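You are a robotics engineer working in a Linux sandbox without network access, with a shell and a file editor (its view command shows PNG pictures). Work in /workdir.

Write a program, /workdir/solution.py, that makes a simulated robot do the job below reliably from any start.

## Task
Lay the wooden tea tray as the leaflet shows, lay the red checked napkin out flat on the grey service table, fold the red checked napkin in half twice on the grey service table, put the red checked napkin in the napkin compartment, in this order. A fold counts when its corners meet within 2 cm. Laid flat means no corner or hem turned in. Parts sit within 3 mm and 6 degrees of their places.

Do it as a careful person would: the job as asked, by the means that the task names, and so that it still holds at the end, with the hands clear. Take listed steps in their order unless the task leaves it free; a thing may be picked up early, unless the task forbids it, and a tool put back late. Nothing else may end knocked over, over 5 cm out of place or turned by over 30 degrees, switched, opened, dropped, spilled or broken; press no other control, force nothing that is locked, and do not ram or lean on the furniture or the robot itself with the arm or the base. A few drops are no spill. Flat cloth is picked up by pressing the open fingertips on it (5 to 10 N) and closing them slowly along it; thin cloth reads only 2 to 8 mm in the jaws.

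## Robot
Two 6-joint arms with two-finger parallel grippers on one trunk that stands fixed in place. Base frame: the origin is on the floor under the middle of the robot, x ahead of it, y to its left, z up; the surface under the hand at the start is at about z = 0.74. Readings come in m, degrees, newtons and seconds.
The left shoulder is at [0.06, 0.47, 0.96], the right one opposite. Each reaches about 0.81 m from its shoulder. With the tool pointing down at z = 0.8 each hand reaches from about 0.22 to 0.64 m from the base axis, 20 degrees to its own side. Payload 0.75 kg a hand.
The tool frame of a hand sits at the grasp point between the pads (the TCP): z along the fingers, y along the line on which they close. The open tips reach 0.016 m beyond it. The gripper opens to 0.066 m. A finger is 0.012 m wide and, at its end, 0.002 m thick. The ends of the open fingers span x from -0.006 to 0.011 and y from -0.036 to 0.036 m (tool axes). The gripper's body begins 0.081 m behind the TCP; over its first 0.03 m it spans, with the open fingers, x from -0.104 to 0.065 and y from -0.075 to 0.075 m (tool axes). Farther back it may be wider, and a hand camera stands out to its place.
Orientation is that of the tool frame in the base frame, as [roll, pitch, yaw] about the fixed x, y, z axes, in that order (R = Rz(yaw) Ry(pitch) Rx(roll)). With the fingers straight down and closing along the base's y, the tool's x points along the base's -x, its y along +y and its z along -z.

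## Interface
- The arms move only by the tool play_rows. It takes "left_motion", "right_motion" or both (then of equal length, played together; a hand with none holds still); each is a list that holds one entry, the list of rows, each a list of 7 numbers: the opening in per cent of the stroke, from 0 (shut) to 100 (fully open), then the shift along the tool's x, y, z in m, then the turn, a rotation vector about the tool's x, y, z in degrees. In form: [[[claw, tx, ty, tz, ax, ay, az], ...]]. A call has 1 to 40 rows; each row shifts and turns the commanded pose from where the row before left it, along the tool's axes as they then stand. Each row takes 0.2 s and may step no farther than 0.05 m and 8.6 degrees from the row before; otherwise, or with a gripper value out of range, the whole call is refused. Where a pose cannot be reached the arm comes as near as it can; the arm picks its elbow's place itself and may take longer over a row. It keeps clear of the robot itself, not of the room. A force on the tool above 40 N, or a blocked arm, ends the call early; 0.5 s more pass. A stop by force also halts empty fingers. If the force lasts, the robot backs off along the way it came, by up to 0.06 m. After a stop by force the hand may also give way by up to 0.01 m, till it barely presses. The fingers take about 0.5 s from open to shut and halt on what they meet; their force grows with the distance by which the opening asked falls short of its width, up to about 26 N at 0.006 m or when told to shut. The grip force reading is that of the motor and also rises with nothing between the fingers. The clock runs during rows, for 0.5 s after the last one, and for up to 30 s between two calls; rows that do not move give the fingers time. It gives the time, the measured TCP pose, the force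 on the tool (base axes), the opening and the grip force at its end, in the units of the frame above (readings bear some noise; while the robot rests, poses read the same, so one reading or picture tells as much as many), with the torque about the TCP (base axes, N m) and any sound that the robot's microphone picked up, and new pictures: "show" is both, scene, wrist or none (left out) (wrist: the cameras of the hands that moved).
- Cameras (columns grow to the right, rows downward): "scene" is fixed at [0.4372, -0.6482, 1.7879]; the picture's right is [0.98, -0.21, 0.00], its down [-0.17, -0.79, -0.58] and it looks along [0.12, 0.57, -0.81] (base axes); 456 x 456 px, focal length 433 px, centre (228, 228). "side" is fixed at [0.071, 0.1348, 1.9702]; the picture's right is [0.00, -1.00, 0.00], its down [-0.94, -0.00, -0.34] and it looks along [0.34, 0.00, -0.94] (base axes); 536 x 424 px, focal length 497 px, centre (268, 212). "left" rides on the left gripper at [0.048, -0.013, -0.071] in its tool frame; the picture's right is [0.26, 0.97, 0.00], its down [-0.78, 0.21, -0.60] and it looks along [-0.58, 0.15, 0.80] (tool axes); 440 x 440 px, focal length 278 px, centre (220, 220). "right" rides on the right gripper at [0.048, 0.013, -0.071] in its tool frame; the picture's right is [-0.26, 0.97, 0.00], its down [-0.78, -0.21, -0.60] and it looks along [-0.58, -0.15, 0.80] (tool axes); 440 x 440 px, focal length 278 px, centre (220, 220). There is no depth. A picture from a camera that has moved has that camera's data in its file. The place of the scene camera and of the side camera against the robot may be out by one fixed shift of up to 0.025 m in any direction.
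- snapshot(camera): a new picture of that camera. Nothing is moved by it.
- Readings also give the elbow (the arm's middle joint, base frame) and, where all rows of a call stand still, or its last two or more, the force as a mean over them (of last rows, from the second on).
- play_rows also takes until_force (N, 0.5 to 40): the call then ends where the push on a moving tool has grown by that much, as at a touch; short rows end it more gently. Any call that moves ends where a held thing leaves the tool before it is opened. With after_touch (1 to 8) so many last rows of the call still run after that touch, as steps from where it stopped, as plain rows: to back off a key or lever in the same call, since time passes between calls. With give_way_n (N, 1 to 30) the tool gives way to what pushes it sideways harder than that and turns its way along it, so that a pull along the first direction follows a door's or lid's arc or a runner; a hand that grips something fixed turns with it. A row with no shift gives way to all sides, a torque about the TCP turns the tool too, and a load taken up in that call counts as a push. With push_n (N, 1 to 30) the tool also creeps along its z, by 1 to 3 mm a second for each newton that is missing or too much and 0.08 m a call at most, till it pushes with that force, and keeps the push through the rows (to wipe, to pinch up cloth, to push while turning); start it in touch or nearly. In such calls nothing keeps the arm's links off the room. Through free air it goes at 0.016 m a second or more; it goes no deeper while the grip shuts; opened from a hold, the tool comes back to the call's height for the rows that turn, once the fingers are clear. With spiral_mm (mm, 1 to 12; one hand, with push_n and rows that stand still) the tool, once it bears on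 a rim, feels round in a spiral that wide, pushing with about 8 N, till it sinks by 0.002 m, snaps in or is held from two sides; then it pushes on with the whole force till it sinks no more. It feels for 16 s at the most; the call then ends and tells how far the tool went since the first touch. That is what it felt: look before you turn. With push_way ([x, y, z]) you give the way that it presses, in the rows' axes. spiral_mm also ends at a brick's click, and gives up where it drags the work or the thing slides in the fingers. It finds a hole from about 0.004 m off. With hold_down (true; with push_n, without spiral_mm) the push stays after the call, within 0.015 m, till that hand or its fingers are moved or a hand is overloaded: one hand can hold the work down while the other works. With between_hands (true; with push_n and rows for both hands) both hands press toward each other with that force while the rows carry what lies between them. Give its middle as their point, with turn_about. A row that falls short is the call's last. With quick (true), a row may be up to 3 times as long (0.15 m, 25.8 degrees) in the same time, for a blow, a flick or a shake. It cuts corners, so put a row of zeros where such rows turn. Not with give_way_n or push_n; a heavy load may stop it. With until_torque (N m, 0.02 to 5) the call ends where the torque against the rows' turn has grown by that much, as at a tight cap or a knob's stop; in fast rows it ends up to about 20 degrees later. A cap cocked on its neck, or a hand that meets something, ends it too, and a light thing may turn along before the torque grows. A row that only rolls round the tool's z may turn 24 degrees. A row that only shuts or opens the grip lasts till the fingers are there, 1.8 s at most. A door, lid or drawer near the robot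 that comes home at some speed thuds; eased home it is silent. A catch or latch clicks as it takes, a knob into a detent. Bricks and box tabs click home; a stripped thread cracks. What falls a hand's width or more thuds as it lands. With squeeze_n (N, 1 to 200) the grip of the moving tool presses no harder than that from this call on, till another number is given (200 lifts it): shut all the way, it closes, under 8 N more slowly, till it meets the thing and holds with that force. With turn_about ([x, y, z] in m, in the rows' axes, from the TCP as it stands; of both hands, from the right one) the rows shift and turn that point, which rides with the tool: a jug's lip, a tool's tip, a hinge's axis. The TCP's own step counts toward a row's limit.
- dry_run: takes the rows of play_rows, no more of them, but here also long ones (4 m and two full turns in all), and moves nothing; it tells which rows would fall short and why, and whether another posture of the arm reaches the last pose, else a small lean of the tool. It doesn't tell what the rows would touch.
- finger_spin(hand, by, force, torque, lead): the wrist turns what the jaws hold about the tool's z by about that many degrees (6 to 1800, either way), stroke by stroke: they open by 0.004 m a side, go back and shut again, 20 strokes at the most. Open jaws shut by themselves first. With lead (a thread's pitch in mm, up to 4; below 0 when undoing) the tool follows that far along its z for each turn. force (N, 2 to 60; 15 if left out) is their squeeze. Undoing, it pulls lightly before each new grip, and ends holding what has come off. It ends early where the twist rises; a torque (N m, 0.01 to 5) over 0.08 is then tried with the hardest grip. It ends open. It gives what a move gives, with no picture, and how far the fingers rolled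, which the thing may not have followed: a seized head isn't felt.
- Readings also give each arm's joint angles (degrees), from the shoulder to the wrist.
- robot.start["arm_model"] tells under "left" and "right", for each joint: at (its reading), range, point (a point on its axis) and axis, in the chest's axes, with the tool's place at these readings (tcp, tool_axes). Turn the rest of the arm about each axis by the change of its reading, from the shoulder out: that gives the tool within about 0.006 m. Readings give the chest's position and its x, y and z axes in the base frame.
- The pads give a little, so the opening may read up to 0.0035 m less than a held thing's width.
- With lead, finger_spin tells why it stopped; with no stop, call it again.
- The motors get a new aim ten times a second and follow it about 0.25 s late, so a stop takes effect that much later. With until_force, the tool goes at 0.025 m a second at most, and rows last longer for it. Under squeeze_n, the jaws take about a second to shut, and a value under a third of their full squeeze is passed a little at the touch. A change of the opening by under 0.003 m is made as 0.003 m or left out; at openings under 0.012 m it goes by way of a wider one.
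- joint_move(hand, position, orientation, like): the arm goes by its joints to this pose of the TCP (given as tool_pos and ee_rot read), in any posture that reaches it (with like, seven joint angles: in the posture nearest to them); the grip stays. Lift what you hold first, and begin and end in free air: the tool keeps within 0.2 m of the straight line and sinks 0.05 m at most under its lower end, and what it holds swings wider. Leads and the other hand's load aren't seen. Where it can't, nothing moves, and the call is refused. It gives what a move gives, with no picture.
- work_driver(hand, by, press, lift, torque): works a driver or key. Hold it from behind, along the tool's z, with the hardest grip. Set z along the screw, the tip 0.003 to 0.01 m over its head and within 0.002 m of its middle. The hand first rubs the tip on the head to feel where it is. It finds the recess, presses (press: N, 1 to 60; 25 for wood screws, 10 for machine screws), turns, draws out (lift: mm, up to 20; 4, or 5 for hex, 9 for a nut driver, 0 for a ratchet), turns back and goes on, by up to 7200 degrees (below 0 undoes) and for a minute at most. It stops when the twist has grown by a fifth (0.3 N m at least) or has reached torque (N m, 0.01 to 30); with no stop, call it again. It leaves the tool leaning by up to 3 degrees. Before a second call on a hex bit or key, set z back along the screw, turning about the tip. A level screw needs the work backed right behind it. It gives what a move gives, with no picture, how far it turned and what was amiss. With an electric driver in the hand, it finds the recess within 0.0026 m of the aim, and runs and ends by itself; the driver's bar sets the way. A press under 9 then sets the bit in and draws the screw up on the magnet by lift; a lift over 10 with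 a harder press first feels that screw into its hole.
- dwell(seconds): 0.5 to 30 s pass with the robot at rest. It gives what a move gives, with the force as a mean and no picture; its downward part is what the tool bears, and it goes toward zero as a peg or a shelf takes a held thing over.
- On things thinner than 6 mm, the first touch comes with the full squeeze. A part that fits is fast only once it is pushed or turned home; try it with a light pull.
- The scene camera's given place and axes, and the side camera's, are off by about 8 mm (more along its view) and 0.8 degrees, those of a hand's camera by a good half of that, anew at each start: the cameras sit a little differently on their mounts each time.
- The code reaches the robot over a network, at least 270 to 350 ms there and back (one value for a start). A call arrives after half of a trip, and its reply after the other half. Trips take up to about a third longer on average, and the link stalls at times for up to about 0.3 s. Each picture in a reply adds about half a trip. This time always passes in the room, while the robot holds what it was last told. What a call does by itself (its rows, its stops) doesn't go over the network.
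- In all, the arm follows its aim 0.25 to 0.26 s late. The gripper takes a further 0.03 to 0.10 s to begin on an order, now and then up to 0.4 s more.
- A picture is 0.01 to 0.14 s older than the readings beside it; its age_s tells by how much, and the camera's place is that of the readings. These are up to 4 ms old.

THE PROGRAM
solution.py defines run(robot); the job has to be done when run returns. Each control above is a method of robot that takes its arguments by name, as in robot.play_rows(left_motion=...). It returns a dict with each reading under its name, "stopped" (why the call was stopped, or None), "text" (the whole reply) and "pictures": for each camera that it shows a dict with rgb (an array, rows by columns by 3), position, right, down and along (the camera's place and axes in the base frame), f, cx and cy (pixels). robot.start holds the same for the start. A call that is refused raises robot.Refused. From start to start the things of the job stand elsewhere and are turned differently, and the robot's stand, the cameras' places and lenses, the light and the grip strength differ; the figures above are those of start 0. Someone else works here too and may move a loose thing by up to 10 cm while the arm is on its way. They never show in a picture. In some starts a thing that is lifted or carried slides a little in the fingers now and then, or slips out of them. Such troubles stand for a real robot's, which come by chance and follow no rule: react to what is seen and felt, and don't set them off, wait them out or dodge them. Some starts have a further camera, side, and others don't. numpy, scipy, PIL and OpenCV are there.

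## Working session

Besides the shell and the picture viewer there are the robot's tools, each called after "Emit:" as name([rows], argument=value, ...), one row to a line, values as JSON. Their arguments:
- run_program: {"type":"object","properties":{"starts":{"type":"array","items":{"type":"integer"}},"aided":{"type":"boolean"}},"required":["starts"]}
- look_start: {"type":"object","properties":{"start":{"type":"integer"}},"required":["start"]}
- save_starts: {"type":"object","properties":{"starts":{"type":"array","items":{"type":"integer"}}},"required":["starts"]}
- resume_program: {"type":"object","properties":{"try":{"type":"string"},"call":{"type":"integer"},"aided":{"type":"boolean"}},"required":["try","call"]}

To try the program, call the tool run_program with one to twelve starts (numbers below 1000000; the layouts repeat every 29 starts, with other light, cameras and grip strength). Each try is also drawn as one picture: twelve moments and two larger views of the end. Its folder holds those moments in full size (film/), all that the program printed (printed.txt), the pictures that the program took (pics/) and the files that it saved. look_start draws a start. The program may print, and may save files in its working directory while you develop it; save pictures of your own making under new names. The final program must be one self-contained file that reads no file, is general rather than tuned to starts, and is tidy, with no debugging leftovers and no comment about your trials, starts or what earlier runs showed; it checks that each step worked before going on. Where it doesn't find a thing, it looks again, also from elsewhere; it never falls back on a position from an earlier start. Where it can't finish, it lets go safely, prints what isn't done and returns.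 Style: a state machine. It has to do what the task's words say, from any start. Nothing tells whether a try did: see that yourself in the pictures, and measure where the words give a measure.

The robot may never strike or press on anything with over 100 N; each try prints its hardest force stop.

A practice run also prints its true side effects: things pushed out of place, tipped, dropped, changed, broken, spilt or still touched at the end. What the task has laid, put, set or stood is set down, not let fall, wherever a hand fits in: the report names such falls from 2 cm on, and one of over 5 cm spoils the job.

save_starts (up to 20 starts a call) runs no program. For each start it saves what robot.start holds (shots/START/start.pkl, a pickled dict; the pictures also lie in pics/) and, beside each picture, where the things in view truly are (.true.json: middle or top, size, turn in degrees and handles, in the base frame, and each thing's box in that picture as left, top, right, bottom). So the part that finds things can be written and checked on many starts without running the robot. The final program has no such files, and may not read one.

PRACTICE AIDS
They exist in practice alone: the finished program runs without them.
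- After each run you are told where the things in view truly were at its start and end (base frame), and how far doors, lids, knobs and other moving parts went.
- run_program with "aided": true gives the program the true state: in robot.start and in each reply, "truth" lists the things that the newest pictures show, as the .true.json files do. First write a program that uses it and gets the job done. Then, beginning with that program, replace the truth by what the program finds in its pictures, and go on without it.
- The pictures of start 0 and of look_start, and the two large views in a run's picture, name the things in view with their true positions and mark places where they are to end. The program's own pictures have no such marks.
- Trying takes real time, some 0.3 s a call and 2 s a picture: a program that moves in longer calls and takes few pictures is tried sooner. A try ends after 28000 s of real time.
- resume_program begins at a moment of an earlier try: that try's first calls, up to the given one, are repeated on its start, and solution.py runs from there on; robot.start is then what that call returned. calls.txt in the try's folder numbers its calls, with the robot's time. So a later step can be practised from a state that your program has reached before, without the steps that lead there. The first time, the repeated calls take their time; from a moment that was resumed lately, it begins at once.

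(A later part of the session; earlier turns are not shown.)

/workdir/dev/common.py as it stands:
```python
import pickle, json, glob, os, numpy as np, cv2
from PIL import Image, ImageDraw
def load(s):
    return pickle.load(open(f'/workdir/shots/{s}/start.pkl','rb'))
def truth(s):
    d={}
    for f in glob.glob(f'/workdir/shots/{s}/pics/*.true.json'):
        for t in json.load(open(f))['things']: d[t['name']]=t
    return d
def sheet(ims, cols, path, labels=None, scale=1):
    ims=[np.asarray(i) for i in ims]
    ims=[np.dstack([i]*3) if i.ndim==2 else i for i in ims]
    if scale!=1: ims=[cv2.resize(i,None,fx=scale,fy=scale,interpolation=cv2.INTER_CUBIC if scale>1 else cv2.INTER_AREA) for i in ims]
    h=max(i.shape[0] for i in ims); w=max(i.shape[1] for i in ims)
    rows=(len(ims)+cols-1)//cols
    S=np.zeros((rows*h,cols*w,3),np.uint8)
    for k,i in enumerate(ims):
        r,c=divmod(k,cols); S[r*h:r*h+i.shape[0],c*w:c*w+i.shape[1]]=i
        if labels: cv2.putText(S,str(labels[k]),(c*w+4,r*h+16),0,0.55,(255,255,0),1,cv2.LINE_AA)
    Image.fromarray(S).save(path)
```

View /workdir/view/scene0.png

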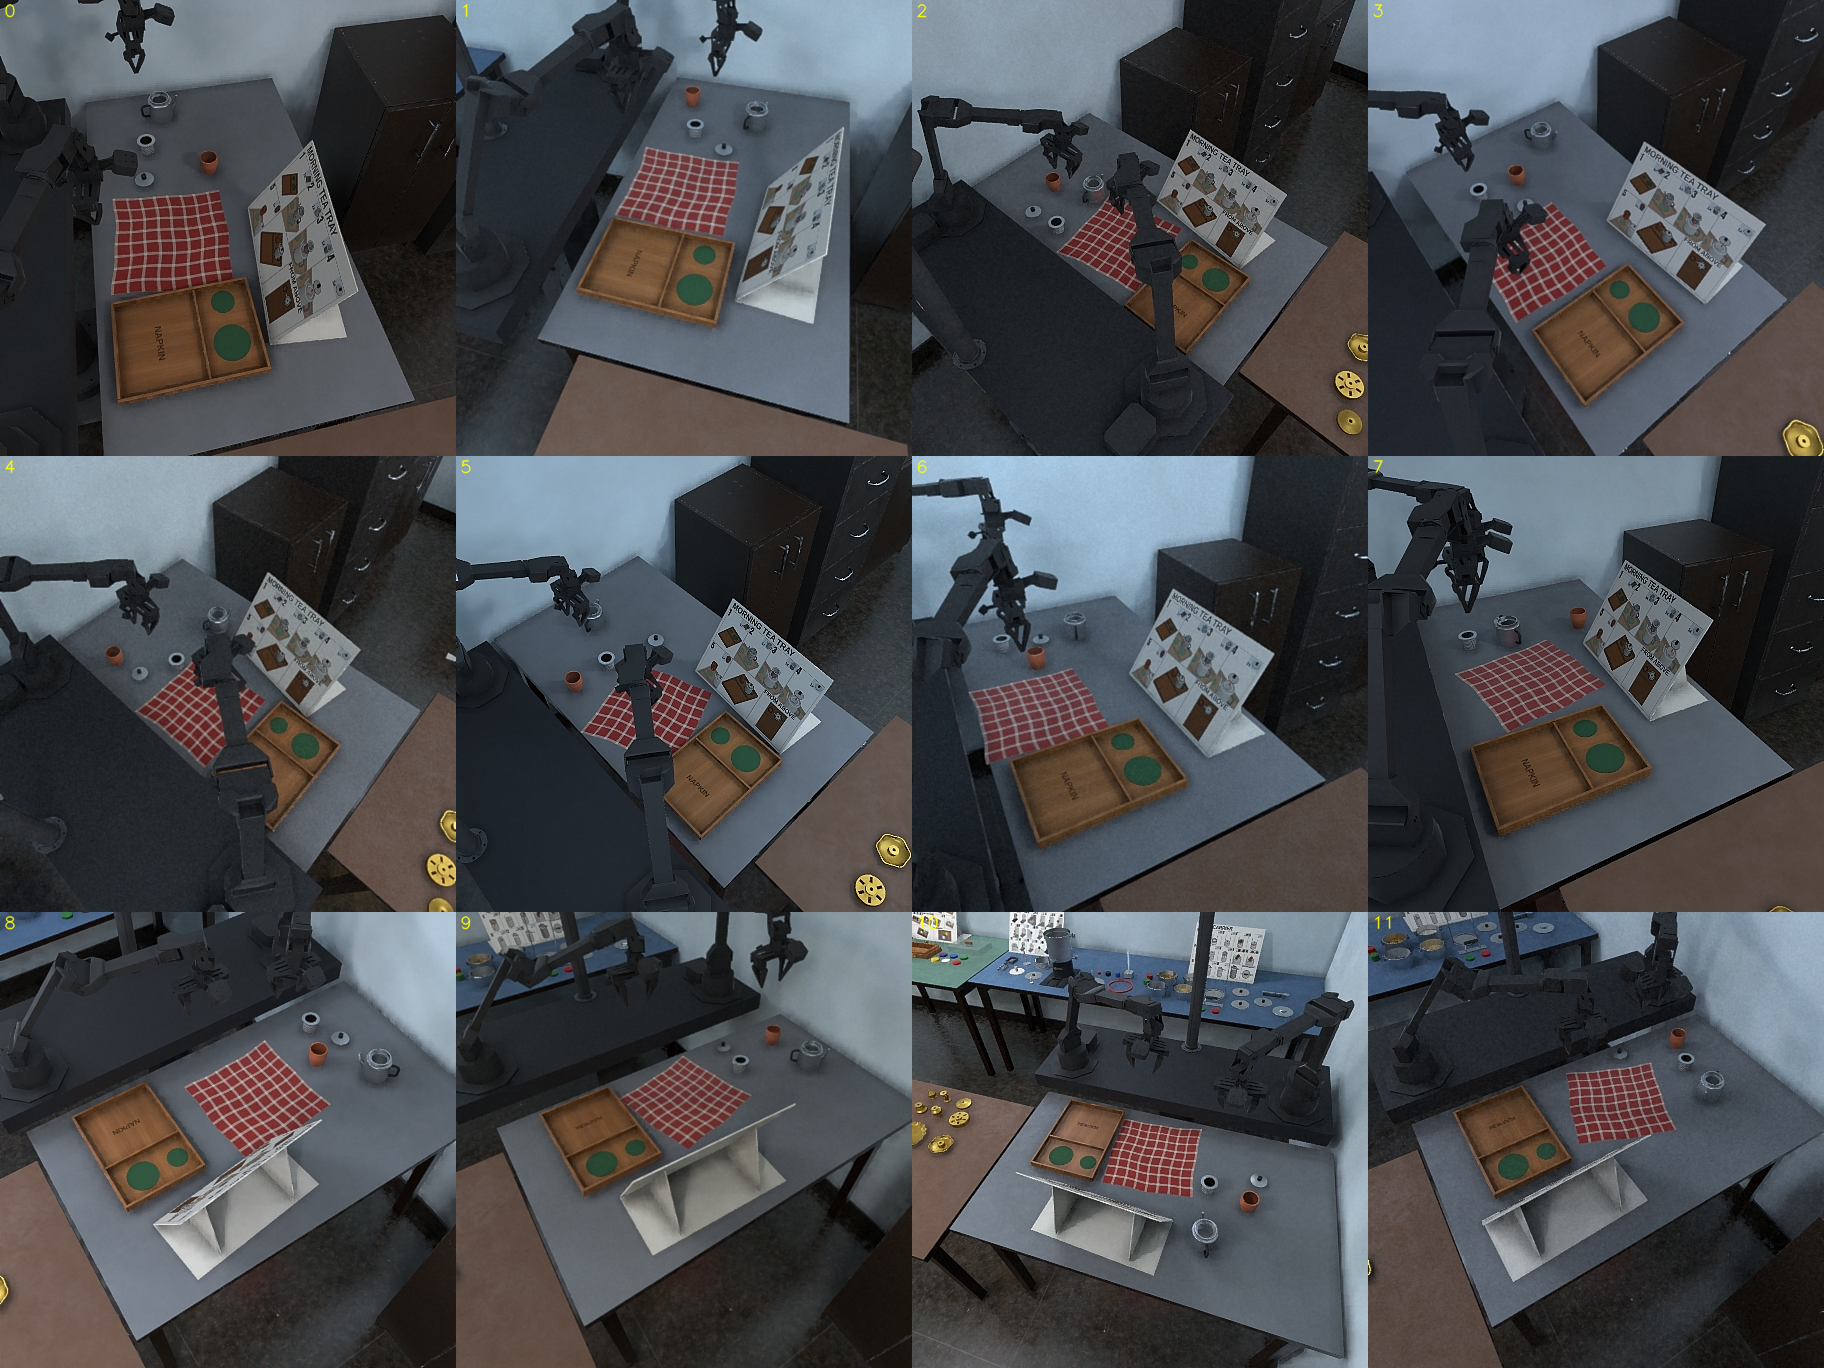

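```bash
cd /workdir/dev; python3 -c "
from common import *
for s in range(40):
    t=truth(s); st=load(s)
    g=lambda n:t.get(n,{})
    c=lambda n:tuple(g(n).get('centre',[0,0])[:2])
    N=g('red checked napkin')
    cs=np.array(N['corners']); e=cs[1]-cs[0]
    a=(np.degrees(np.arctan2(e[1],e[0]))+45)%90-45
    print(s,'side' in st['pictures'],'tab',g('grey service table').get('top'),'tray',c('wooden tea tray'),g('wooden tea tray').get('yaw'),'pot',c('small steel teapot'),g('small steel teapot').get('yaw'),'inf',c('tea infuser'),'lid',c('teapot lid'),'cup',c('clay cup'),'nap',c('red checked napkin'),round(a),N['top_z'],N['lies_open'],'leaf',c('tea tray leaflet'),g('tea tray leaflet').get('yaw'))
ss=list(range(12,29))
sheet([load(s)['pictures']['scene']['rgb'] for s in ss],5,f'../view/scene1.png',ss,0.85)
"
```

```text
0 True tab [0.57, 0.09, 0.74] tray (0.438, -0.255) -90.0 pot (0.478, 0.561) -167.0 inf (0.414, 0.401) lid (0.39, 0.273) cup (0.594, 0.274) nap (0.438, 0.042) -6 0.742 1.0 leaf (0, 0) None
1 True tab [0.57, 0.04, 0.74] tray (0.438, -0.305) -90.0 pot (0.582, 0.383) -118.0 inf (0.389, 0.274) lid (0.504, 0.215) cup (0.332, 0.457) nap (0.413, 0.005) 2 0.742 1.0 leaf (0, 0) None
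2 True tab [0.52, 0.04, 0.74] tray (0.388, -0.305) -90.0 pot (0.498, 0.237) -171.0 inf (0.292, 0.216) lid (0.288, 0.348) cup (0.427, 0.385) nap (0.414, 0.011) 10 0.742 1.0 leaf (0.705, -0.183) -98.0
3 True tab [0.62, 0.04, 0.74] tray (0.488, -0.305) -90.0 pot (0.762, 0.454) 132.0 inf (0.436, 0.349) lid (0.539, 0.218) cup (0.579, 0.334) nap (0.46, 0.023) -2 0.742 1.0 leaf (0, 0) None
4 True tab [0.52, 0.04, 0.74] tray (0.388, -0.305) -90.0 pot (0.674, 0.226) 164.0 inf (0.432, 0.202) lid (0.312, 0.279) cup (0.292, 0.39) nap (0.374, 0.016) 3 0.742 1.0 leaf (0.714, -0.095) -101.0
5 True tab [0.57, 0.09, 0.74] tray (0.438, -0.255) -90.0 pot (0.539, 0.492) -147.0 inf (0.453, 0.294) lid (0.654, 0.266) cup (0.313, 0.293) nap (0.437, 0.047) 22 0.779 1.0 leaf (0.743, -0.151) -94.0
6 True tab [0.57, 0.09, 0.74] tray (0.438, -0.255) -90.0 pot (0.632, 0.411) -107.0 inf (0.369, 0.424) lid (0.504, 0.427) cup (0.444, 0.268) nap (0.382, 0.054) -2 0.742 1.0 leaf (0, 0) None
7 True tab [0.52, 0.04, 0.74] tray (0.388, -0.305) -90.0 pot (0.444, 0.266) -73.0 inf (0.314, 0.29) lid (0.454, 0.404) cup (0.693, 0.258) nap (0.438, 0.034) 13 0.742 1.0 leaf (0, 0) None
8 True tab [0.52, 0.04, 0.74] tray (0.388, -0.305) -90.0 pot (0.56, 0.443) 32.0 inf (0.292, 0.388) lid (0.387, 0.442) cup (0.42, 0.318) nap (0.433, 0.08) 4 0.745 1.0 leaf (0, 0) None
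9 True tab [0.57, 0.09, 0.74] tray (0.438, -0.255) -90.0 pot (0.533, 0.534) -125.0 inf (0.425, 0.307) lid (0.285, 0.337) cup (0.36, 0.516) nap (0.439, 0.065) 15 0.742 1.0 leaf (0, 0) None
10 True tab [0.52, 0.04, 0.74] tray (0.388, -0.305) -90.0 pot (0.668, 0.233) 18.0 inf (0.474, 0.214) lid (0.388, 0.38) cup (0.506, 0.352) nap (0.382, -0.008) 6 0.742 1.0 leaf (0, 0) None
11 True tab [0.52, 0.04, 0.74] tray (0.388, -0.305) -90.0 pot (0.554, 0.366) 119.0 inf (0.407, 0.376) lid (0.228, 0.207) cup (0.293, 0.43) nap (0.421, 0.075) -21 0.742 1.0 leaf (0.698, -0.271) -88.0
12 True tab [0.52, 0.09, 0.74] tray (0.388, -0.255) -90.0 pot (0.331, 0.482) 155.0 inf (0.491, 0.342) lid (0.369, 0.279) cup (0.28, 0.373) nap (0.395, 0.083) -2 0.742 1.0 leaf (0, 0) None
13 True tab [0.52, 0.04, 0.74] tray (0.388, -0.305) -90.0 pot (0.623, 0.293) 59.0 inf (0.477, 0.291) lid (0.391, 0.471) cup (0.252, 0.272) nap (0.444, 0.046) 11 0.742 1.0 leaf (0, 0) None
14 True tab [0.57, 0.09, 0.74] tray (0.438, -0.255) -90.0 pot (0.459, 0.448) -82.0 inf (0.294, 0.391) lid (0.433, 0.311) cup (0.323, 0.486) nap (0.386, 0.087) 11 0.742 1.0 leaf (0.756, -0.062) -95.0
15 True tab [0.57, 0.09, 0.74] tray (0.438, -0.255) -90.0 pot (0.591, 0.38) -140.0 inf (0.345, 0.328) lid (0.457, 0.404) cup (0.439, 0.546) nap (0.467, 0.069) 13 0.746 1.0 leaf (0, 0) None
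16 True tab [0.52, 0.04, 0.74] tray (0.388, -0.305) -90.0 pot (0.456, 0.462) 22.0 inf (0.442, 0.28) lid (0.23, 0.309) cup (0.353, 0.308) nap (0.442, 0.073) 8 0.742 1.0 leaf (0.72, -0.075) -87.0
17 True tab [0.57, 0.09, 0.74] tray (0.438, -0.255) -90.0 pot (0.604, 0.325) -82.0 inf (0.387, 0.353) lid (0.368, 0.518) cup (0.497, 0.596) nap (0.412, 0.103) 15 0.742 1.0 leaf (0, 0) None
18 True tab [0.57, 0.09, 0.74] tray (0.438, -0.255) -90.0 pot (0.497, 0.481) 83.0 inf (0.475, 0.278) lid (0.439, 0.614) cup (0.295, 0.311) nap (0.394, 0.062) -26 0.771 1.0 leaf (0, 0) None
19 True tab [0.57, 0.04, 0.74] tray (0.438, -0.305) -90.0 pot (0.494, 0.3) 102.0 inf (0.303, 0.369) lid (0.369, 0.232) cup (0.473, 0.531) nap (0.452, 0.025) 3 0.742 1.0 leaf (0, 0) None
20 True tab [0.52, 0.04, 0.74] tray (0.388, -0.305) -90.0 pot (0.459, 0.215) 3.0 inf (0.386, 0.431) lid (0.298, 0.382) cup (0.388, 0.331) nap (0.396, 0.002) 10 0.742 1.0 leaf (0, 0) None
21 True tab [0.57, 0.09, 0.74] tray (0.438, -0.255) -90.0 pot (0.552, 0.508) -7.0 inf (0.471, 0.34) lid (0.632, 0.29) cup (0.289, 0.48) nap (0.453, 0.127) 3 0.742 1.0 leaf (0, 0) None
22 True tab [0.57, 0.09, 0.74] tray (0.438, -0.255) -90.0 pot (0.684, 0.429) -37.0 inf (0.368, 0.281) lid (0.535, 0.402) cup (0.379, 0.424) nap (0.406, 0.08) -4 0.742 1.0 leaf (0.741, -0.134) -87.0
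23 True tab [0.52, 0.04, 0.74] tray (0.388, -0.305) -90.0 pot (0.445, 0.402) -125.0 inf (0.394, 0.237) lid (0.241, 0.289) cup (0.257, 0.398) nap (0.368, 0.018) -9 0.742 1.0 leaf (0.743, -0.15) -90.0
24 True tab [0.52, 0.04, 0.74] tray (0.388, -0.305) -90.0 pot (0.588, 0.442) 53.0 inf (0.51, 0.288) lid (0.339, 0.27) cup (0.45, 0.42) nap (0.435, 0.051) -18 0.755 1.0 leaf (0.697, -0.17) -91.0
25 True tab [0.57, 0.09, 0.74] tray (0.438, -0.255) -90.0 pot (0.621, 0.435) 65.0 inf (0.486, 0.322) lid (0.316, 0.312) cup (0.493, 0.578) nap (0.468, 0.088) -12 0.742 1.0 leaf (0, 0) None
26 True tab [0.62, 0.04, 0.74] tray (0, 0) None pot (0.636, 0.304) -27.0 inf (0.452, 0.38) lid (0.402, 0.245) cup (0.494, 0.513) nap (0.466, 0.053) -22 0.778 1.0 leaf (0, 0) None
27 True tab [0.57, 0.09, 0.74] tray (0.438, -0.255) -90.0 pot (0.645, 0.434) -173.0 inf (0.492, 0.446) lid (0.299, 0.42) cup (0.571, 0.315) nap (0.411, 0.093) 11 0.742 1.0 leaf (0, 0) None
28 True tab [0.62, 0.04, 0.74] tray (0.488, -0.305) -90.0 pot (0.592, 0.358) -108.0 inf (0.626, 0.216) lid (0.415, 0.261) cup (0.378, 0.404) nap (0.478, 0.005) 13 0.746 1.0 leaf (0, 0) None
29 True tab [0.57, 0.09, 0.74] tray (0.438, -0.255) -90.0 pot (0.478, 0.561) -167.0 inf (0.414, 0.401) lid (0.39, 0.273) cup (0.594, 0.274) nap (0.438, 0.042) -6 0.742 1.0 leaf (0, 0) None
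30 True tab [0.57, 0.04, 0.74] tray (0.438, -0.305) -90.0 pot (0.582, 0.383) -118.0 inf (0.389, 0.274) lid (0.504, 0.215) cup (0.332, 0.457) nap (0.413, 0.005) 2 0.742 1.0 leaf (0.753, -0.142) -94.0
31 True tab [0.52, 0.04, 0.74] tray (0.388, -0.305) -90.0 pot (0.498, 0.237) -171.0 inf (0.292, 0.215) lid (0.288, 0.348) cup (0.427, 0.385) nap (0.414, 0.011) 10 0.742 1.0 leaf (0.705, -0.183) -98.0
32 True tab [0.62, 0.04, 0.74] tray (0.488, -0.305) -90.0 pot (0.762, 0.454) 132.0 inf (0.436, 0.349) lid (0.539, 0.218) cup (0.579, 0.334) nap (0.46, 0.023) -2 0.742 1.0 leaf (0, 0) None
33 True tab [0.52, 0.04, 0.74] tray (0.388, -0.305) -90.0 pot (0.674, 0.226) 164.0 inf (0.432, 0.202) lid (0.311, 0.279) cup (0.292, 0.39) nap (0.374, 0.016) 3 0.742 1.0 leaf (0, 0) None
34 True tab [0.57, 0.09, 0.74] tray (0.438, -0.255) -90.0 pot (0.539, 0.492) -147.0 inf (0.453, 0.294) lid (0.654, 0.266) cup (0.313, 0.293) nap (0.437, 0.047) 22 0.779 1.0 leaf (0, 0) None
35 True tab [0.57, 0.09, 0.74] tray (0.438, -0.255) -90.0 pot (0.632, 0.411) -107.0 inf (0.369, 0.424) lid (0.504, 0.427) cup (0.445, 0.268) nap (0.382, 0.054) -2 0.742 1.0 leaf (0, 0) None
36 True tab [0.52, 0.04, 0.74] tray (0.388, -0.305) -90.0 pot (0.444, 0.266) -73.0 inf (0.314, 0.29) lid (0.454, 0.404) cup (0.693, 0.258) nap (0.438, 0.034) 13 0.742 1.0 leaf (0.751, -0.067) -90.0
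37 True tab [0.52, 0.04, 0.74] tray (0.388, -0.305) -90.0 pot (0.56, 0.443) 32.0 inf (0.292, 0.388) lid (0.387, 0.442) cup (0.42, 0.318) nap (0.433, 0.08) 4 0.745 1.0 leaf (0, 0) None
38 True tab [0.57, 0.09, 0.74] tray (0.438, -0.255) -90.0 pot (0.533, 0.534) -125.0 inf (0.425, 0.307) lid (0.285, 0.337) cup (0.36, 0.516) nap (0.439, 0.065) 15 0.742 1.0 leaf (0, 0) None
39 True tab [0.52, 0.04, 0.74] tray (0.388, -0.305) -90.0 pot (0.668, 0.233) 18.0 inf (0.474, 0.214) lid (0.388, 0.38) cup (0.506, 0.352) nap (0.382, -0.008) 6 0.742 1.0 leaf (0, 0) None
```

View /workdir/view/scene1.png

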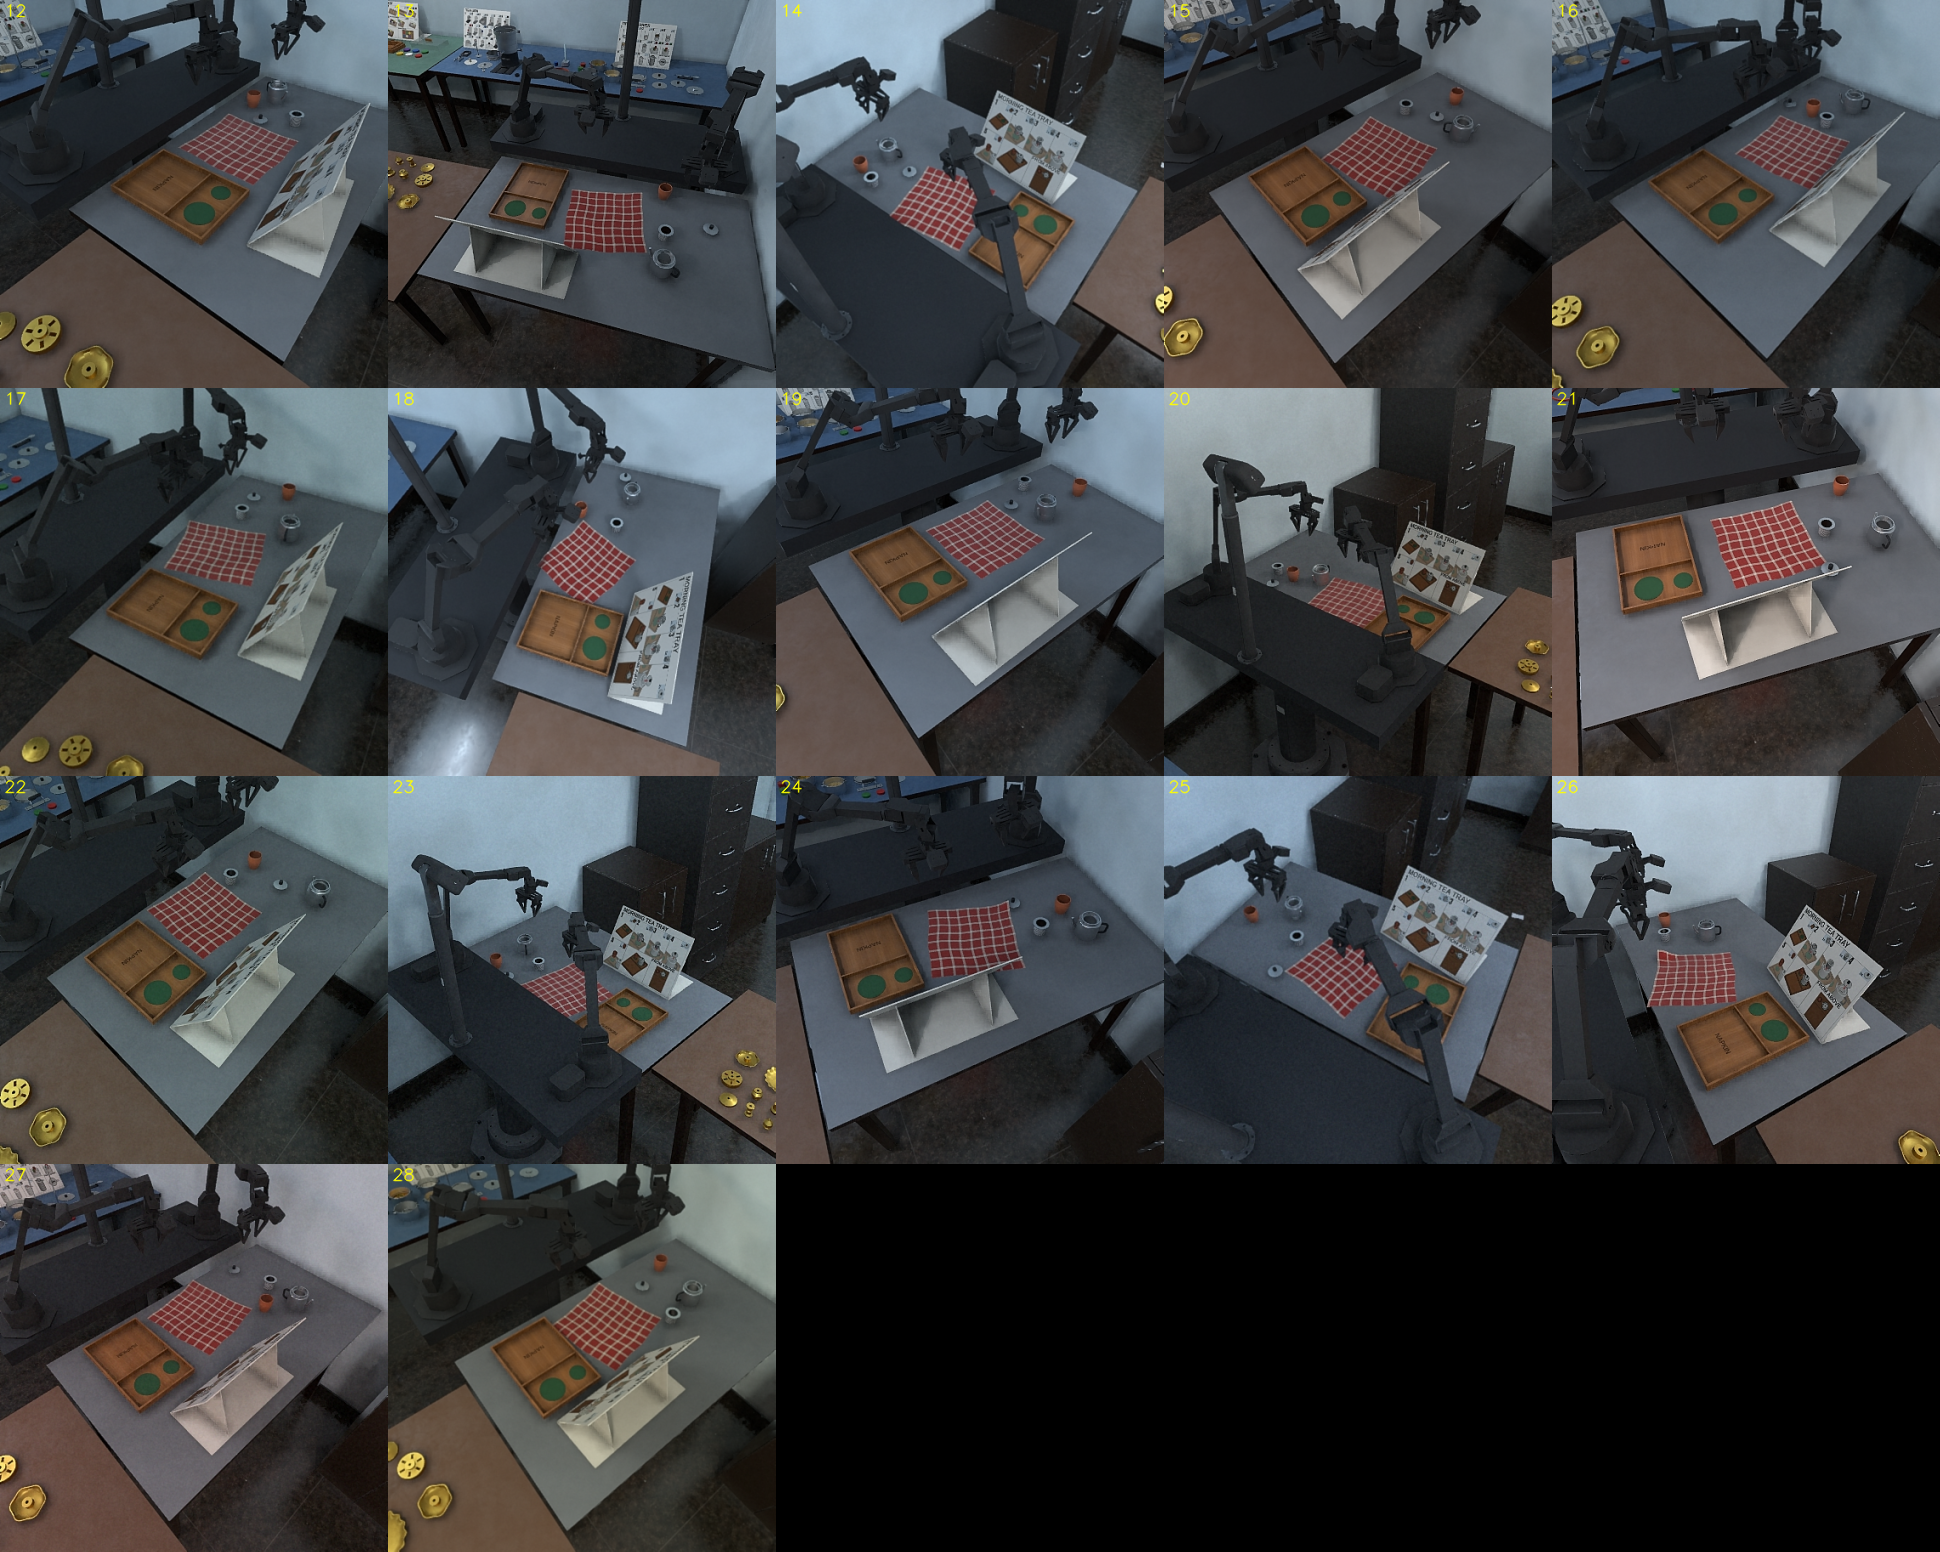

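```bash
cd /workdir/dev; python3 -c "
from common import *
ss=[3,5,7,11,13,18,20,24,26]
sheet([load(s)['pictures']['side']['rgb'] for s in ss],3,f'../view/side.png',ss)
for s in range(0,40):
    p=load(s)['pictures']['side']; print(s,p['position'],p['along'],p['f'],p['rgb'].shape)
im=load(0)['pictures']['right']['rgb'][260:,120:400][::-1,::-1]
sheet([im],1,'../view/a.png',None,4)
"
```

```text
0 [0.071  0.1348 1.9702] [ 3.375e-01  9.000e-04 -9.413e-01] 496.7 (424, 536, 3)
1 [0.1309 0.0782 1.994 ] [ 0.3152 -0.0498 -0.9477] 578.3 (424, 536, 3)
2 [ 0.3894 -0.1523  2.0511] [ 0.0416  0.1419 -0.989 ] 492.8 (424, 536, 3)
3 [ 0.7983 -0.0874  2.0297] [-0.1312  0.0504 -0.9901] 434.5 (424, 536, 3)
4 [-0.139  -0.0359  2.2835] [ 0.3669  0.0072 -0.9302] 582.5 (424, 536, 3)
5 [0.1252 0.2185 1.985 ] [ 0.2773 -0.1184 -0.9535] 444.6 (424, 536, 3)
6 [0.7669 0.329  2.0071] [-0.2257 -0.2278 -0.9472] 435.6 (424, 536, 3)
7 [0.5097 0.2745 2.0359] [-0.0162 -0.1676 -0.9857] 398.4 (424, 536, 3)
8 [0.0046 0.104  1.9619] [ 0.3572 -0.0759 -0.931 ] 504.9 (424, 536, 3)
9 [0.062  0.0578 2.0098] [ 0.2771  0.0131 -0.9607] 514.1 (424, 536, 3)
10 [ 0.0846 -0.1531  1.9789] [ 0.2623  0.1033 -0.9594] 451.1 (424, 536, 3)
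11 [ 0.0105 -0.5479  1.8426] [ 0.369   0.4187 -0.8297] 423.5 (424, 536, 3)
12 [ 0.3172 -1.0161  1.1753] [ 0.2011  0.9179 -0.3421] 384.8 (424, 536, 3)
13 [-0.0031 -0.5979  1.7447] [ 0.4164  0.4688 -0.779 ] 414.7 (424, 536, 3)
14 [ 0.8057 -0.0622  2.013 ] [-0.194   0.0614 -0.9791] 396.5 (424, 536, 3)
15 [ 0.1218 -0.0187  1.9861] [ 0.293   0.0662 -0.9538] 521.3 (424, 536, 3)
16 [-0.0077 -0.0374  2.0025] [ 0.2907  0.039  -0.956 ] 505.5 (424, 536, 3)
17 [ 0.1113 -0.1311  1.9653] [ 0.3199  0.1843 -0.9293] 406.3 (424, 536, 3)
18 [-0.763  -1.4803  2.1971] [ 0.5453  0.6263 -0.5571] 582.5 (424, 536, 3)
19 [ 0.1464 -1.3448  1.3464] [ 0.3465  0.8689 -0.3534] 582.5 (424, 536, 3)
20 [ 0.0536 -0.0949  1.9857] [ 0.2263  0.072  -0.9714] 441.0 (424, 536, 3)
21 [-0.0675 -0.5529  1.6642] [ 0.5244  0.4716 -0.709 ] 426.7 (424, 536, 3)
22 [-0.2135 -1.0703  2.2258] [ 0.4131  0.5609 -0.7175] 582.5 (424, 536, 3)
23 [ 0.5391 -0.0839  2.0709] [-0.1134  0.0321 -0.993 ] 375.7 (424, 536, 3)
24 [-1.9000e-03 -9.1290e-01  1.9701e+00] [ 0.355   0.5775 -0.7352] 573.3 (424, 536, 3)
25 [ 0.8329 -0.0511  2.0137] [-0.2394  0.0976 -0.966 ] 361.4 (424, 536, 3)
26 [-0.0066  0.0482  2.3051] [ 0.3001  0.0302 -0.9534] 582.5 (424, 536, 3)
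27 [ 0.0985 -0.719   1.6628] [ 0.3689  0.6211 -0.6915] 402.9 (424, 536, 3)
28 [-0.0755 -1.1116  2.2808] [ 0.3605  0.5518 -0.752 ] 582.5 (424, 536, 3)
29 [0.7755 0.3113 2.0085] [-0.285  -0.2286 -0.9309] 407.6 (424, 536, 3)
30 [ 0.1467 -0.0994  1.9916] [ 0.2224  0.0413 -0.9741] 480.3 (424, 536, 3)
31 [-0.3144 -0.9314  1.7717] [ 0.5208  0.5874 -0.6194] 516.3 (424, 536, 3)
32 [0.1424 0.1985 1.9682] [ 0.3241 -0.0937 -0.9414] 497.4 (424, 536, 3)
33 [0.1128 0.0916 2.0061] [ 0.2288 -0.1038 -0.9679] 423.6 (424, 536, 3)
34 [-0.0092 -0.1603  2.2937] [ 0.3002  0.0858 -0.95  ] 582.5 (424, 536, 3)
35 [ 0.1262 -0.1224  1.9722] [ 0.3055  0.1511 -0.9401] 429.0 (424, 536, 3)
36 [-0.443  -0.934   2.2651] [ 0.5021  0.4539 -0.7362] 582.5 (424, 536, 3)
37 [ 0.3252 -0.0489  2.0485] [ 0.1088  0.0473 -0.9929] 425.6 (424, 536, 3)
38 [0.1153 0.0354 2.0275] [ 0.2319  0.0348 -0.9721] 481.0 (424, 536, 3)
39 [ 0.0967 -0.1145  1.9894] [ 0.2488  0.0772 -0.9655] 464.1 (424, 536, 3)
```

View /workdir/view/side.png

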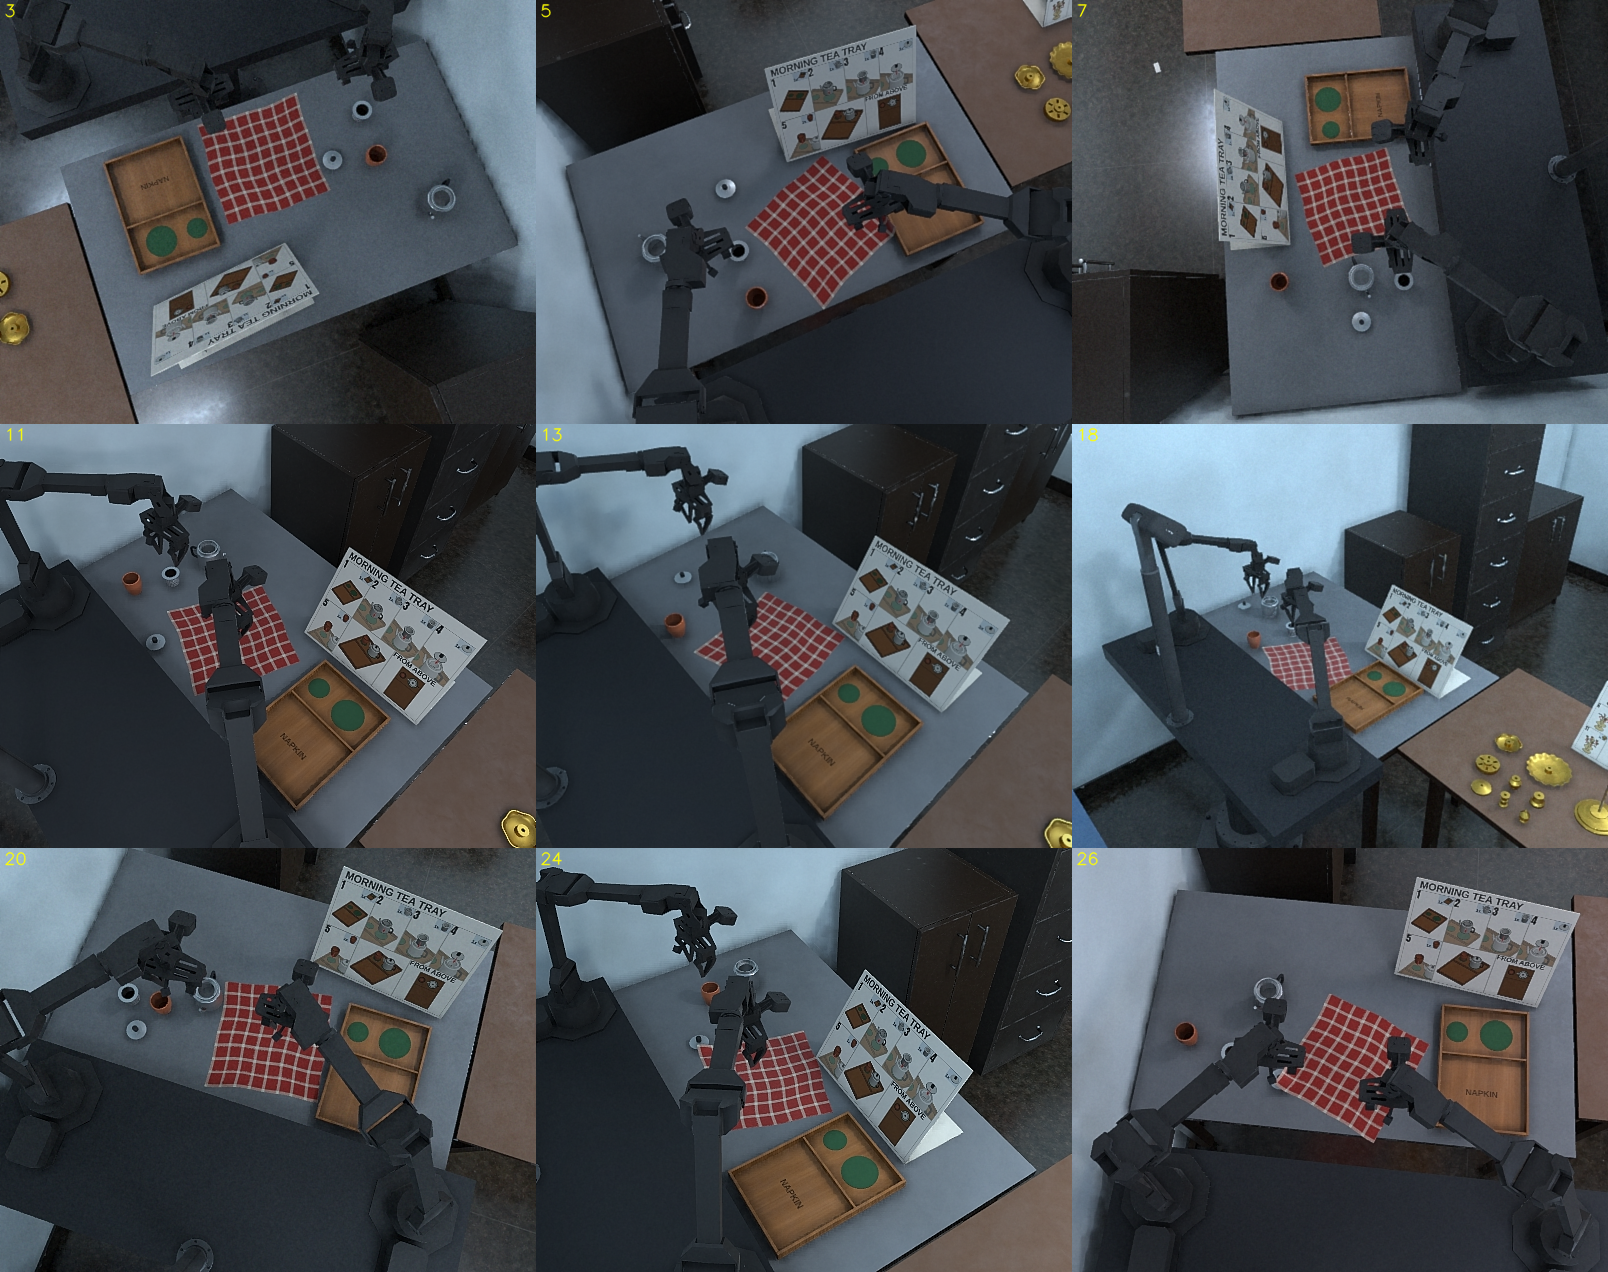

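View /workdir/view/a.png

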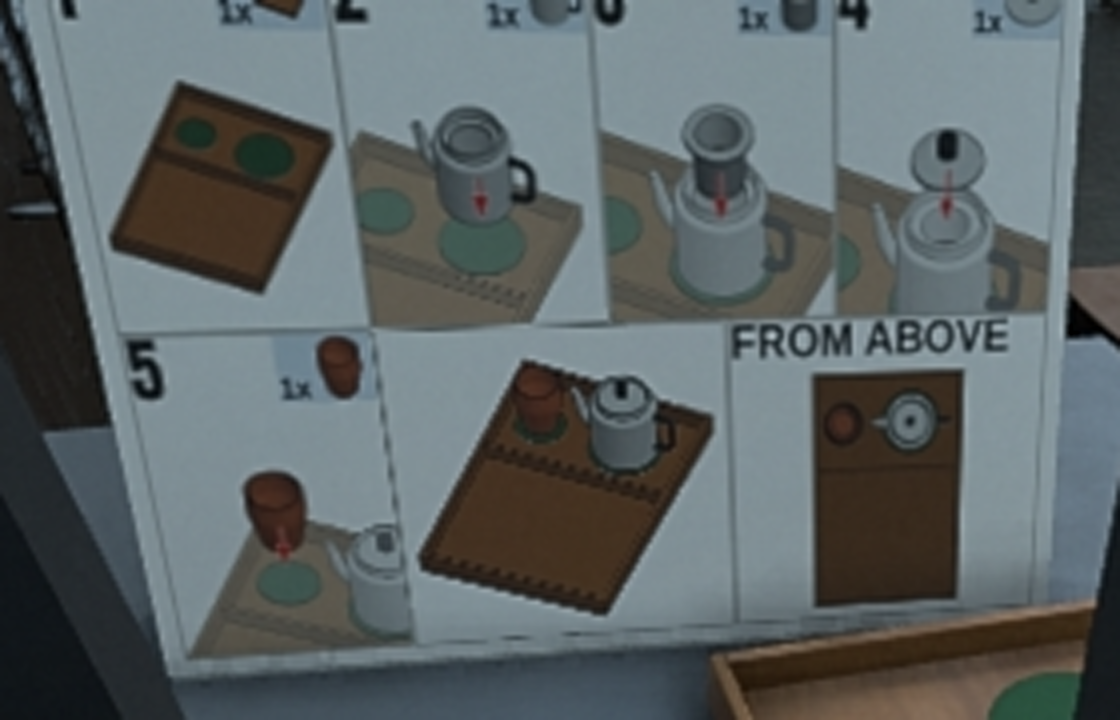

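```bash
cd /workdir; cat > dev/probe_base.py <<'E'
import numpy as np, pickle, time, os
from scipy.spatial.transform import Rotation as Rot
def rot(rpy): return Rot.from_euler('xyz',rpy,degrees=True).as_matrix()
DOWN=rot([180,0,180])
def Rz(a): return Rot.from_euler('z',a,degrees=True).as_matrix()
def Ry(a): return Rot.from_euler('y',a,degrees=True).as_matrix()
def Rx(a): return Rot.from_euler('x',a,degrees=True).as_matrix()
class P:
    def __init__(s,robot):
        s.r=robot; s.last=robot.start; s.log=[('start',robot.start)]
        s.cmd={h:(np.array(s.last[h+'_tool_pos']),rot(s.last[h+'_ee_rot'])) for h in('left','right')}
        s.claw={'left':100,'right':100}
    def meas(s,h): return np.array(s.last[h+'_tool_pos']),rot(s.last[h+'_ee_rot'])
    def rows(s,h,p,R,claw=None,step=0.03,astep=7,n=None,still=0):
        p0,R0=s.cmd[h]; p=np.array(p,float)
        rv=Rot.from_matrix(R0.T@R).as_rotvec(degrees=True)
        n=n or max(1,int(np.ceil(max(np.linalg.norm(p-p0)/step,np.linalg.norm(rv)/astep))))
        c0=s.claw[h]; c1=c0 if claw is None else claw
        out=[];Rc=R0
        for i in range(n):
            out.append([c0+(c1-c0)*(i+1)/n,*(Rc.T@(p-p0)/n),*(rv/n)]); Rc=Rc@Rot.from_rotvec(rv/n,degrees=True).as_matrix()
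        out+=[[c1,0,0,0,0,0,0]]*still
        s.cmd[h]=(p,R); s.claw[h]=c1
        return [[float(v) for v in r] for r in out]
    def go(s,h,p,R,claw=None,tag='',step=0.03,n=None,still=0,**kw):
        t=time.time()
        rows=s.rows(h,p,R,claw,step=step,n=n,still=still)
        s.last=s.r.play_rows(**{h+'_motion':[rows]},**kw)
        s.rep(h,tag,len(rows),t)
    def rep(s,h,tag,n,t):
        s.log.append((tag,dict(s.last,cmd=dict(s.cmd),hand=h)))
        pm,Rm=s.meas(h); p,R=s.cmd[h]
        print(tag,h,'rows',n,'t',s.last['time'],'real %.1f'%(time.time()-t),'cmd',p.round(4),'err',((pm-p)*1000).round(1),Rot.from_matrix(Rm@R.T).as_rotvec(degrees=True).round(1),'F',s.last[h+'_wrist_force'],'w',s.last[h+'_grip_width'],s.last[h+'_finger_force'],s.last['stopped'],flush=True)
    def snap(s,cam,tag=''):
        r=s.r.snapshot(camera=cam); s.log.append((tag,dict(s.last,**r))); return r
    def save(s): pickle.dump(s.log,open('log.pkl','wb'))
def things(r): return {t['name']:t for t in r['truth']} if isinstance(r['truth'],list) else r['truth']
E
cat dev/probe_base.py > solution.py; cat >> solution.py <<'E'
def run(robot):
    print(os.getcwd(), os.path.exists('/workdir/dev/common.py'))
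    print(robot.start['truth'])
    p=P(robot)
    p.go('right',[0.40,-0.28,0.98],DOWN,tag='tray',show='wrist')
    print(p.last['text']); print(p.last.keys())
    p.go('right',[0.40,-0.28,0.98],DOWN,tag='still')
    p.go('right',[0.40,-0.28,0.98],DOWN,tag='still')
    p.go('right',[0.40,-0.28,0.98],DOWN,tag='still',n=10)
    p.go('right',[0.48,-0.28,0.88],DOWN,tag='mats',show='wrist')
    p.go('right',[0.50,-0.30,1.02],Ry(30)@DOWN,tag='mats',show='wrist')
    p.go('right',[0.56,-0.16,0.95],Ry(-20)@DOWN,tag='leaf',show='wrist')
    print(p.snap('side')['text'])
    pot=np.array([0.478,0.561,0.82])
    p.go('left',pot+[-0.02,0,0.15],DOWN,tag='pot',show='wrist')
    p.go('left',pot+[-0.03,0,0.05],DOWN,tag='pot',show='wrist')
    p.go('left',pot+[0.01,0,0.06],Ry(30)@DOWN,tag='pot',show='wrist')
    p.go('left',pot+[0,-0.05,0.06],Rz(80)@DOWN,tag='pot',show='wrist')
    p.go('left',pot+[0,-0.09,0.03],Rz(80)@Ry(-25)@DOWN,tag='pot',show='wrist')
    for o in ([0.414,0.401,0.788],[0.39,0.273,0.77],[0.594,0.274,0.802]):
        o=np.array(o)
        p.go('left',o+[-0.04,0,0.15],DOWN,tag='o')
        p.go('left',o+[-0.03,0,0.05],DOWN,tag='o',show='wrist')
        p.go('left',o+[-0.07,0,0.02],Ry(-25)@DOWN,tag='o',show='wrist')
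        p.go('left',o+[-0.04,0,0.15],DOWN,tag='o')
    print(robot.dry_run(left_motion=[[[100,-0.3,0,0,0,0,0]]])['text'])
    p.save()
E
```

```text
(no output)
```

Emit:
run_program(starts=[0], aided=true)

```text
start 0: the program ran to its end; ended at 50 s after 26 calls; force stops 0; side effects: none; picture: runs/003_start0/film.png
truly, at the start (base frame, m): small steel teapot middle [0.478, 0.561, 0.78], turned -167.0 degrees; tea infuser middle [0.414, 0.401, 0.764], turned 21.0 degrees; teapot lid middle [0.39, 0.273, 0.755], turned -89.0 degrees; clay cup middle [0.594, 0.274, 0.771], turned 3.0 degrees; red checked napkin middle [0.438, 0.042, 0.74], its own corners [[0.287, 0.223, 0.741], [0.26, -0.099, 0.741], [0.582, -0.132, 0.741], [0.608, 0.19, 0.741]], 100% lying open; grey service table top [0.57, 0.09, 0.74], turned -90.0 degrees; napkin compartment top [0.369, -0.255, 0.746], turned -90.0 degrees; wooden tea tray middle [0.438, -0.255, 0.753], turned -90.0 degrees
truly, at the end (base frame, m): small steel teapot middle [0.478, 0.561, 0.78], turned -167.0 degrees; tea infuser middle [0.414, 0.401, 0.764], turned 21.0 degrees; teapot lid middle [0.39, 0.273, 0.755], turned -89.0 degrees; clay cup middle [0.594, 0.274, 0.771], turned 3.0 degrees; red checked napkin middle [0.438, 0.042, 0.74], its own corners [[0.287, 0.223, 0.741], [0.26, -0.099, 0.741], [0.582, -0.132, 0.741], [0.608, 0.19, 0.741]], 100% lying open; grey service table top [0.57, 0.09, 0.74], turned -90.0 degrees; napkin compartment top [0.369, -0.255, 0.746], turned -90.0 degrees; tea tray leaflet middle [0.749, -0.118, 0.873], turned -97.0 degrees; wooden tea tray middle [0.438, -0.255, 0.753], turned -90.0 degrees
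 0.1 None
leaf right rows 8 t 14.0 real 3.0 cmd [ 0.56 -0.16  0.95] err [  0.5   4.1 -21.1] [ 0.5 -2.3 -0.1] F [5.3, 2.3, 0.6] w 0.0661 0.1 None
taken
pot left rows 7 t 16.8 real 3.0 cmd [0.458 0.561 0.97 ] err [ 0.4 -1.   4.7] [-0.2 -0.5  0.1] F [0.9, 0.0, 1.4] w 0.0661 0.2 None
pot left rows 4 t 18.5 real 2.3 cmd [0.448 0.561 0.87 ] err [ 2.7 -2.6  4.9] [-0.1 -0.8 -0.1] F [1.0, 0.2, 2.1] w 0.0661 0.0 None
pot left rows 5 t 20.5 real 2.8 cmd [0.488 0.561 0.88 ] err [-0.4 -0.9  0.9] [-0.5 -0.4  0.2] F [-5.7, -1.0, -0.2] w 0.0661 0.1 None
pot left rows 13 t 24.0 real 4.5 cmd [0.478 0.511 0.88 ] err [ 0.2  0.3 -5.4] [-0.7  0.7 -0.1] F [4.4, 0.3, -1.8] w 0.0661 0.1 None
pot left rows 4 t 25.8 real 2.2 cmd [0.478 0.471 0.85 ] err [ 4.  -2.1  5.1] [-0.7 -0.9  0. ] F [0.7, -0.1, 1.3] w 0.0661 0.1 None
o left rows 12 t 29.1 real 3.2 cmd [0.374 0.401 0.938] err [ 0.6  0.9 -2.2] [ 0.3 -0.1  0. ] F [2.5, 0.0, -0.8] w 0.0661 0.0 None
o left rows 4 t 30.7 real 2.2 cmd [0.384 0.401 0.838] err [ 2.1 -0.2  6.1] [-0.  -0.7 -0.3] F [0.3, 0.0, 1.8] w 0.0661 0.0 None
o left rows 4 t 32.7 real 2.3 cmd [0.344 0.401 0.808] err [2.6 2.1 0.6] [ 0.1 -0.2  1.2] F [3.4, -1.4, -1.3] w 0.0661 0.1 None
o left rows 5 t 35.0 real 2.0 cmd [0.374 0.401 0.938] err [-3.5  0.4  0.2] [-0.  -0.7 -0.3] F [-2.5, 0.2, 0.7] w 0.0661 0.1 None
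o left rows 5 t 36.9 real 1.7 cmd [0.35  0.273 0.92 ] err [-3.6  2.8 -0.7] [ 0.5 -0.  -0.3] F [-1.6, 1.2, 0.4] w 0.0661 0.0 None
o left rows 4 t 38.5 real 2.1 cmd [0.36  0.273 0.82 ] err [ 1.5 -1.5  5.3] [-0.  -0.7 -0.2] F [0.0, -0.8, 0.4] w 0.0661 0.2 None
o left rows 4 t 40.3 real 2.5 cmd [0.32  0.273 0.79 ] err [3.  0.9 1. ] [-0.1 -0.6  1.2] F [1.3, -1.1, 0.0] w 0.0661 0.1 None
o left rows 5 t 42.4 real 2.3 cmd [0.35  0.273 0.92 ] err [-1.4  1.1 -3.1] [ 0.8 -0.  -0.1] F [-0.6, 1.5, -0.6] w 0.0661 0.0 None
o left rows 7 t 44.6 real 2.1 cmd [0.554 0.274 0.952] err [-2.  -0.3  0.9] [ 0.4 -0.2  0.2] F [-5.9, 1.9, -1.6] w 0.0661 0.1 None
o left rows 4 t 46.2 real 2.4 cmd [0.564 0.274 0.852] err [ 0.1 -1.3  5.9] [ 0.2 -0.5  0. ] F [-0.2, -0.3, 0.5] w 0.0661 0.1 None
o left rows 4 t 48.0 real 2.7 cmd [0.524 0.274 0.822] err [-1.   2.2 -7.2] [0.7 1.1 0.3] F [4.6, -1.5, -2.1] w 0.0661 0.1 None
o left rows 5 t 49.9 real 2.2 cmd [0.554 0.274 0.952] err [-1.5  0.9  0.5] [ 0.4 -0.3  0.3] F [-5.1, 2.2, -1.4] w 0.0661 0.2 None
left hand would fall short: row 1 (row 1: the arm is stretched; short by 0.254 m and 0.0 degrees; no clear posture reaches the last pose from here)
```

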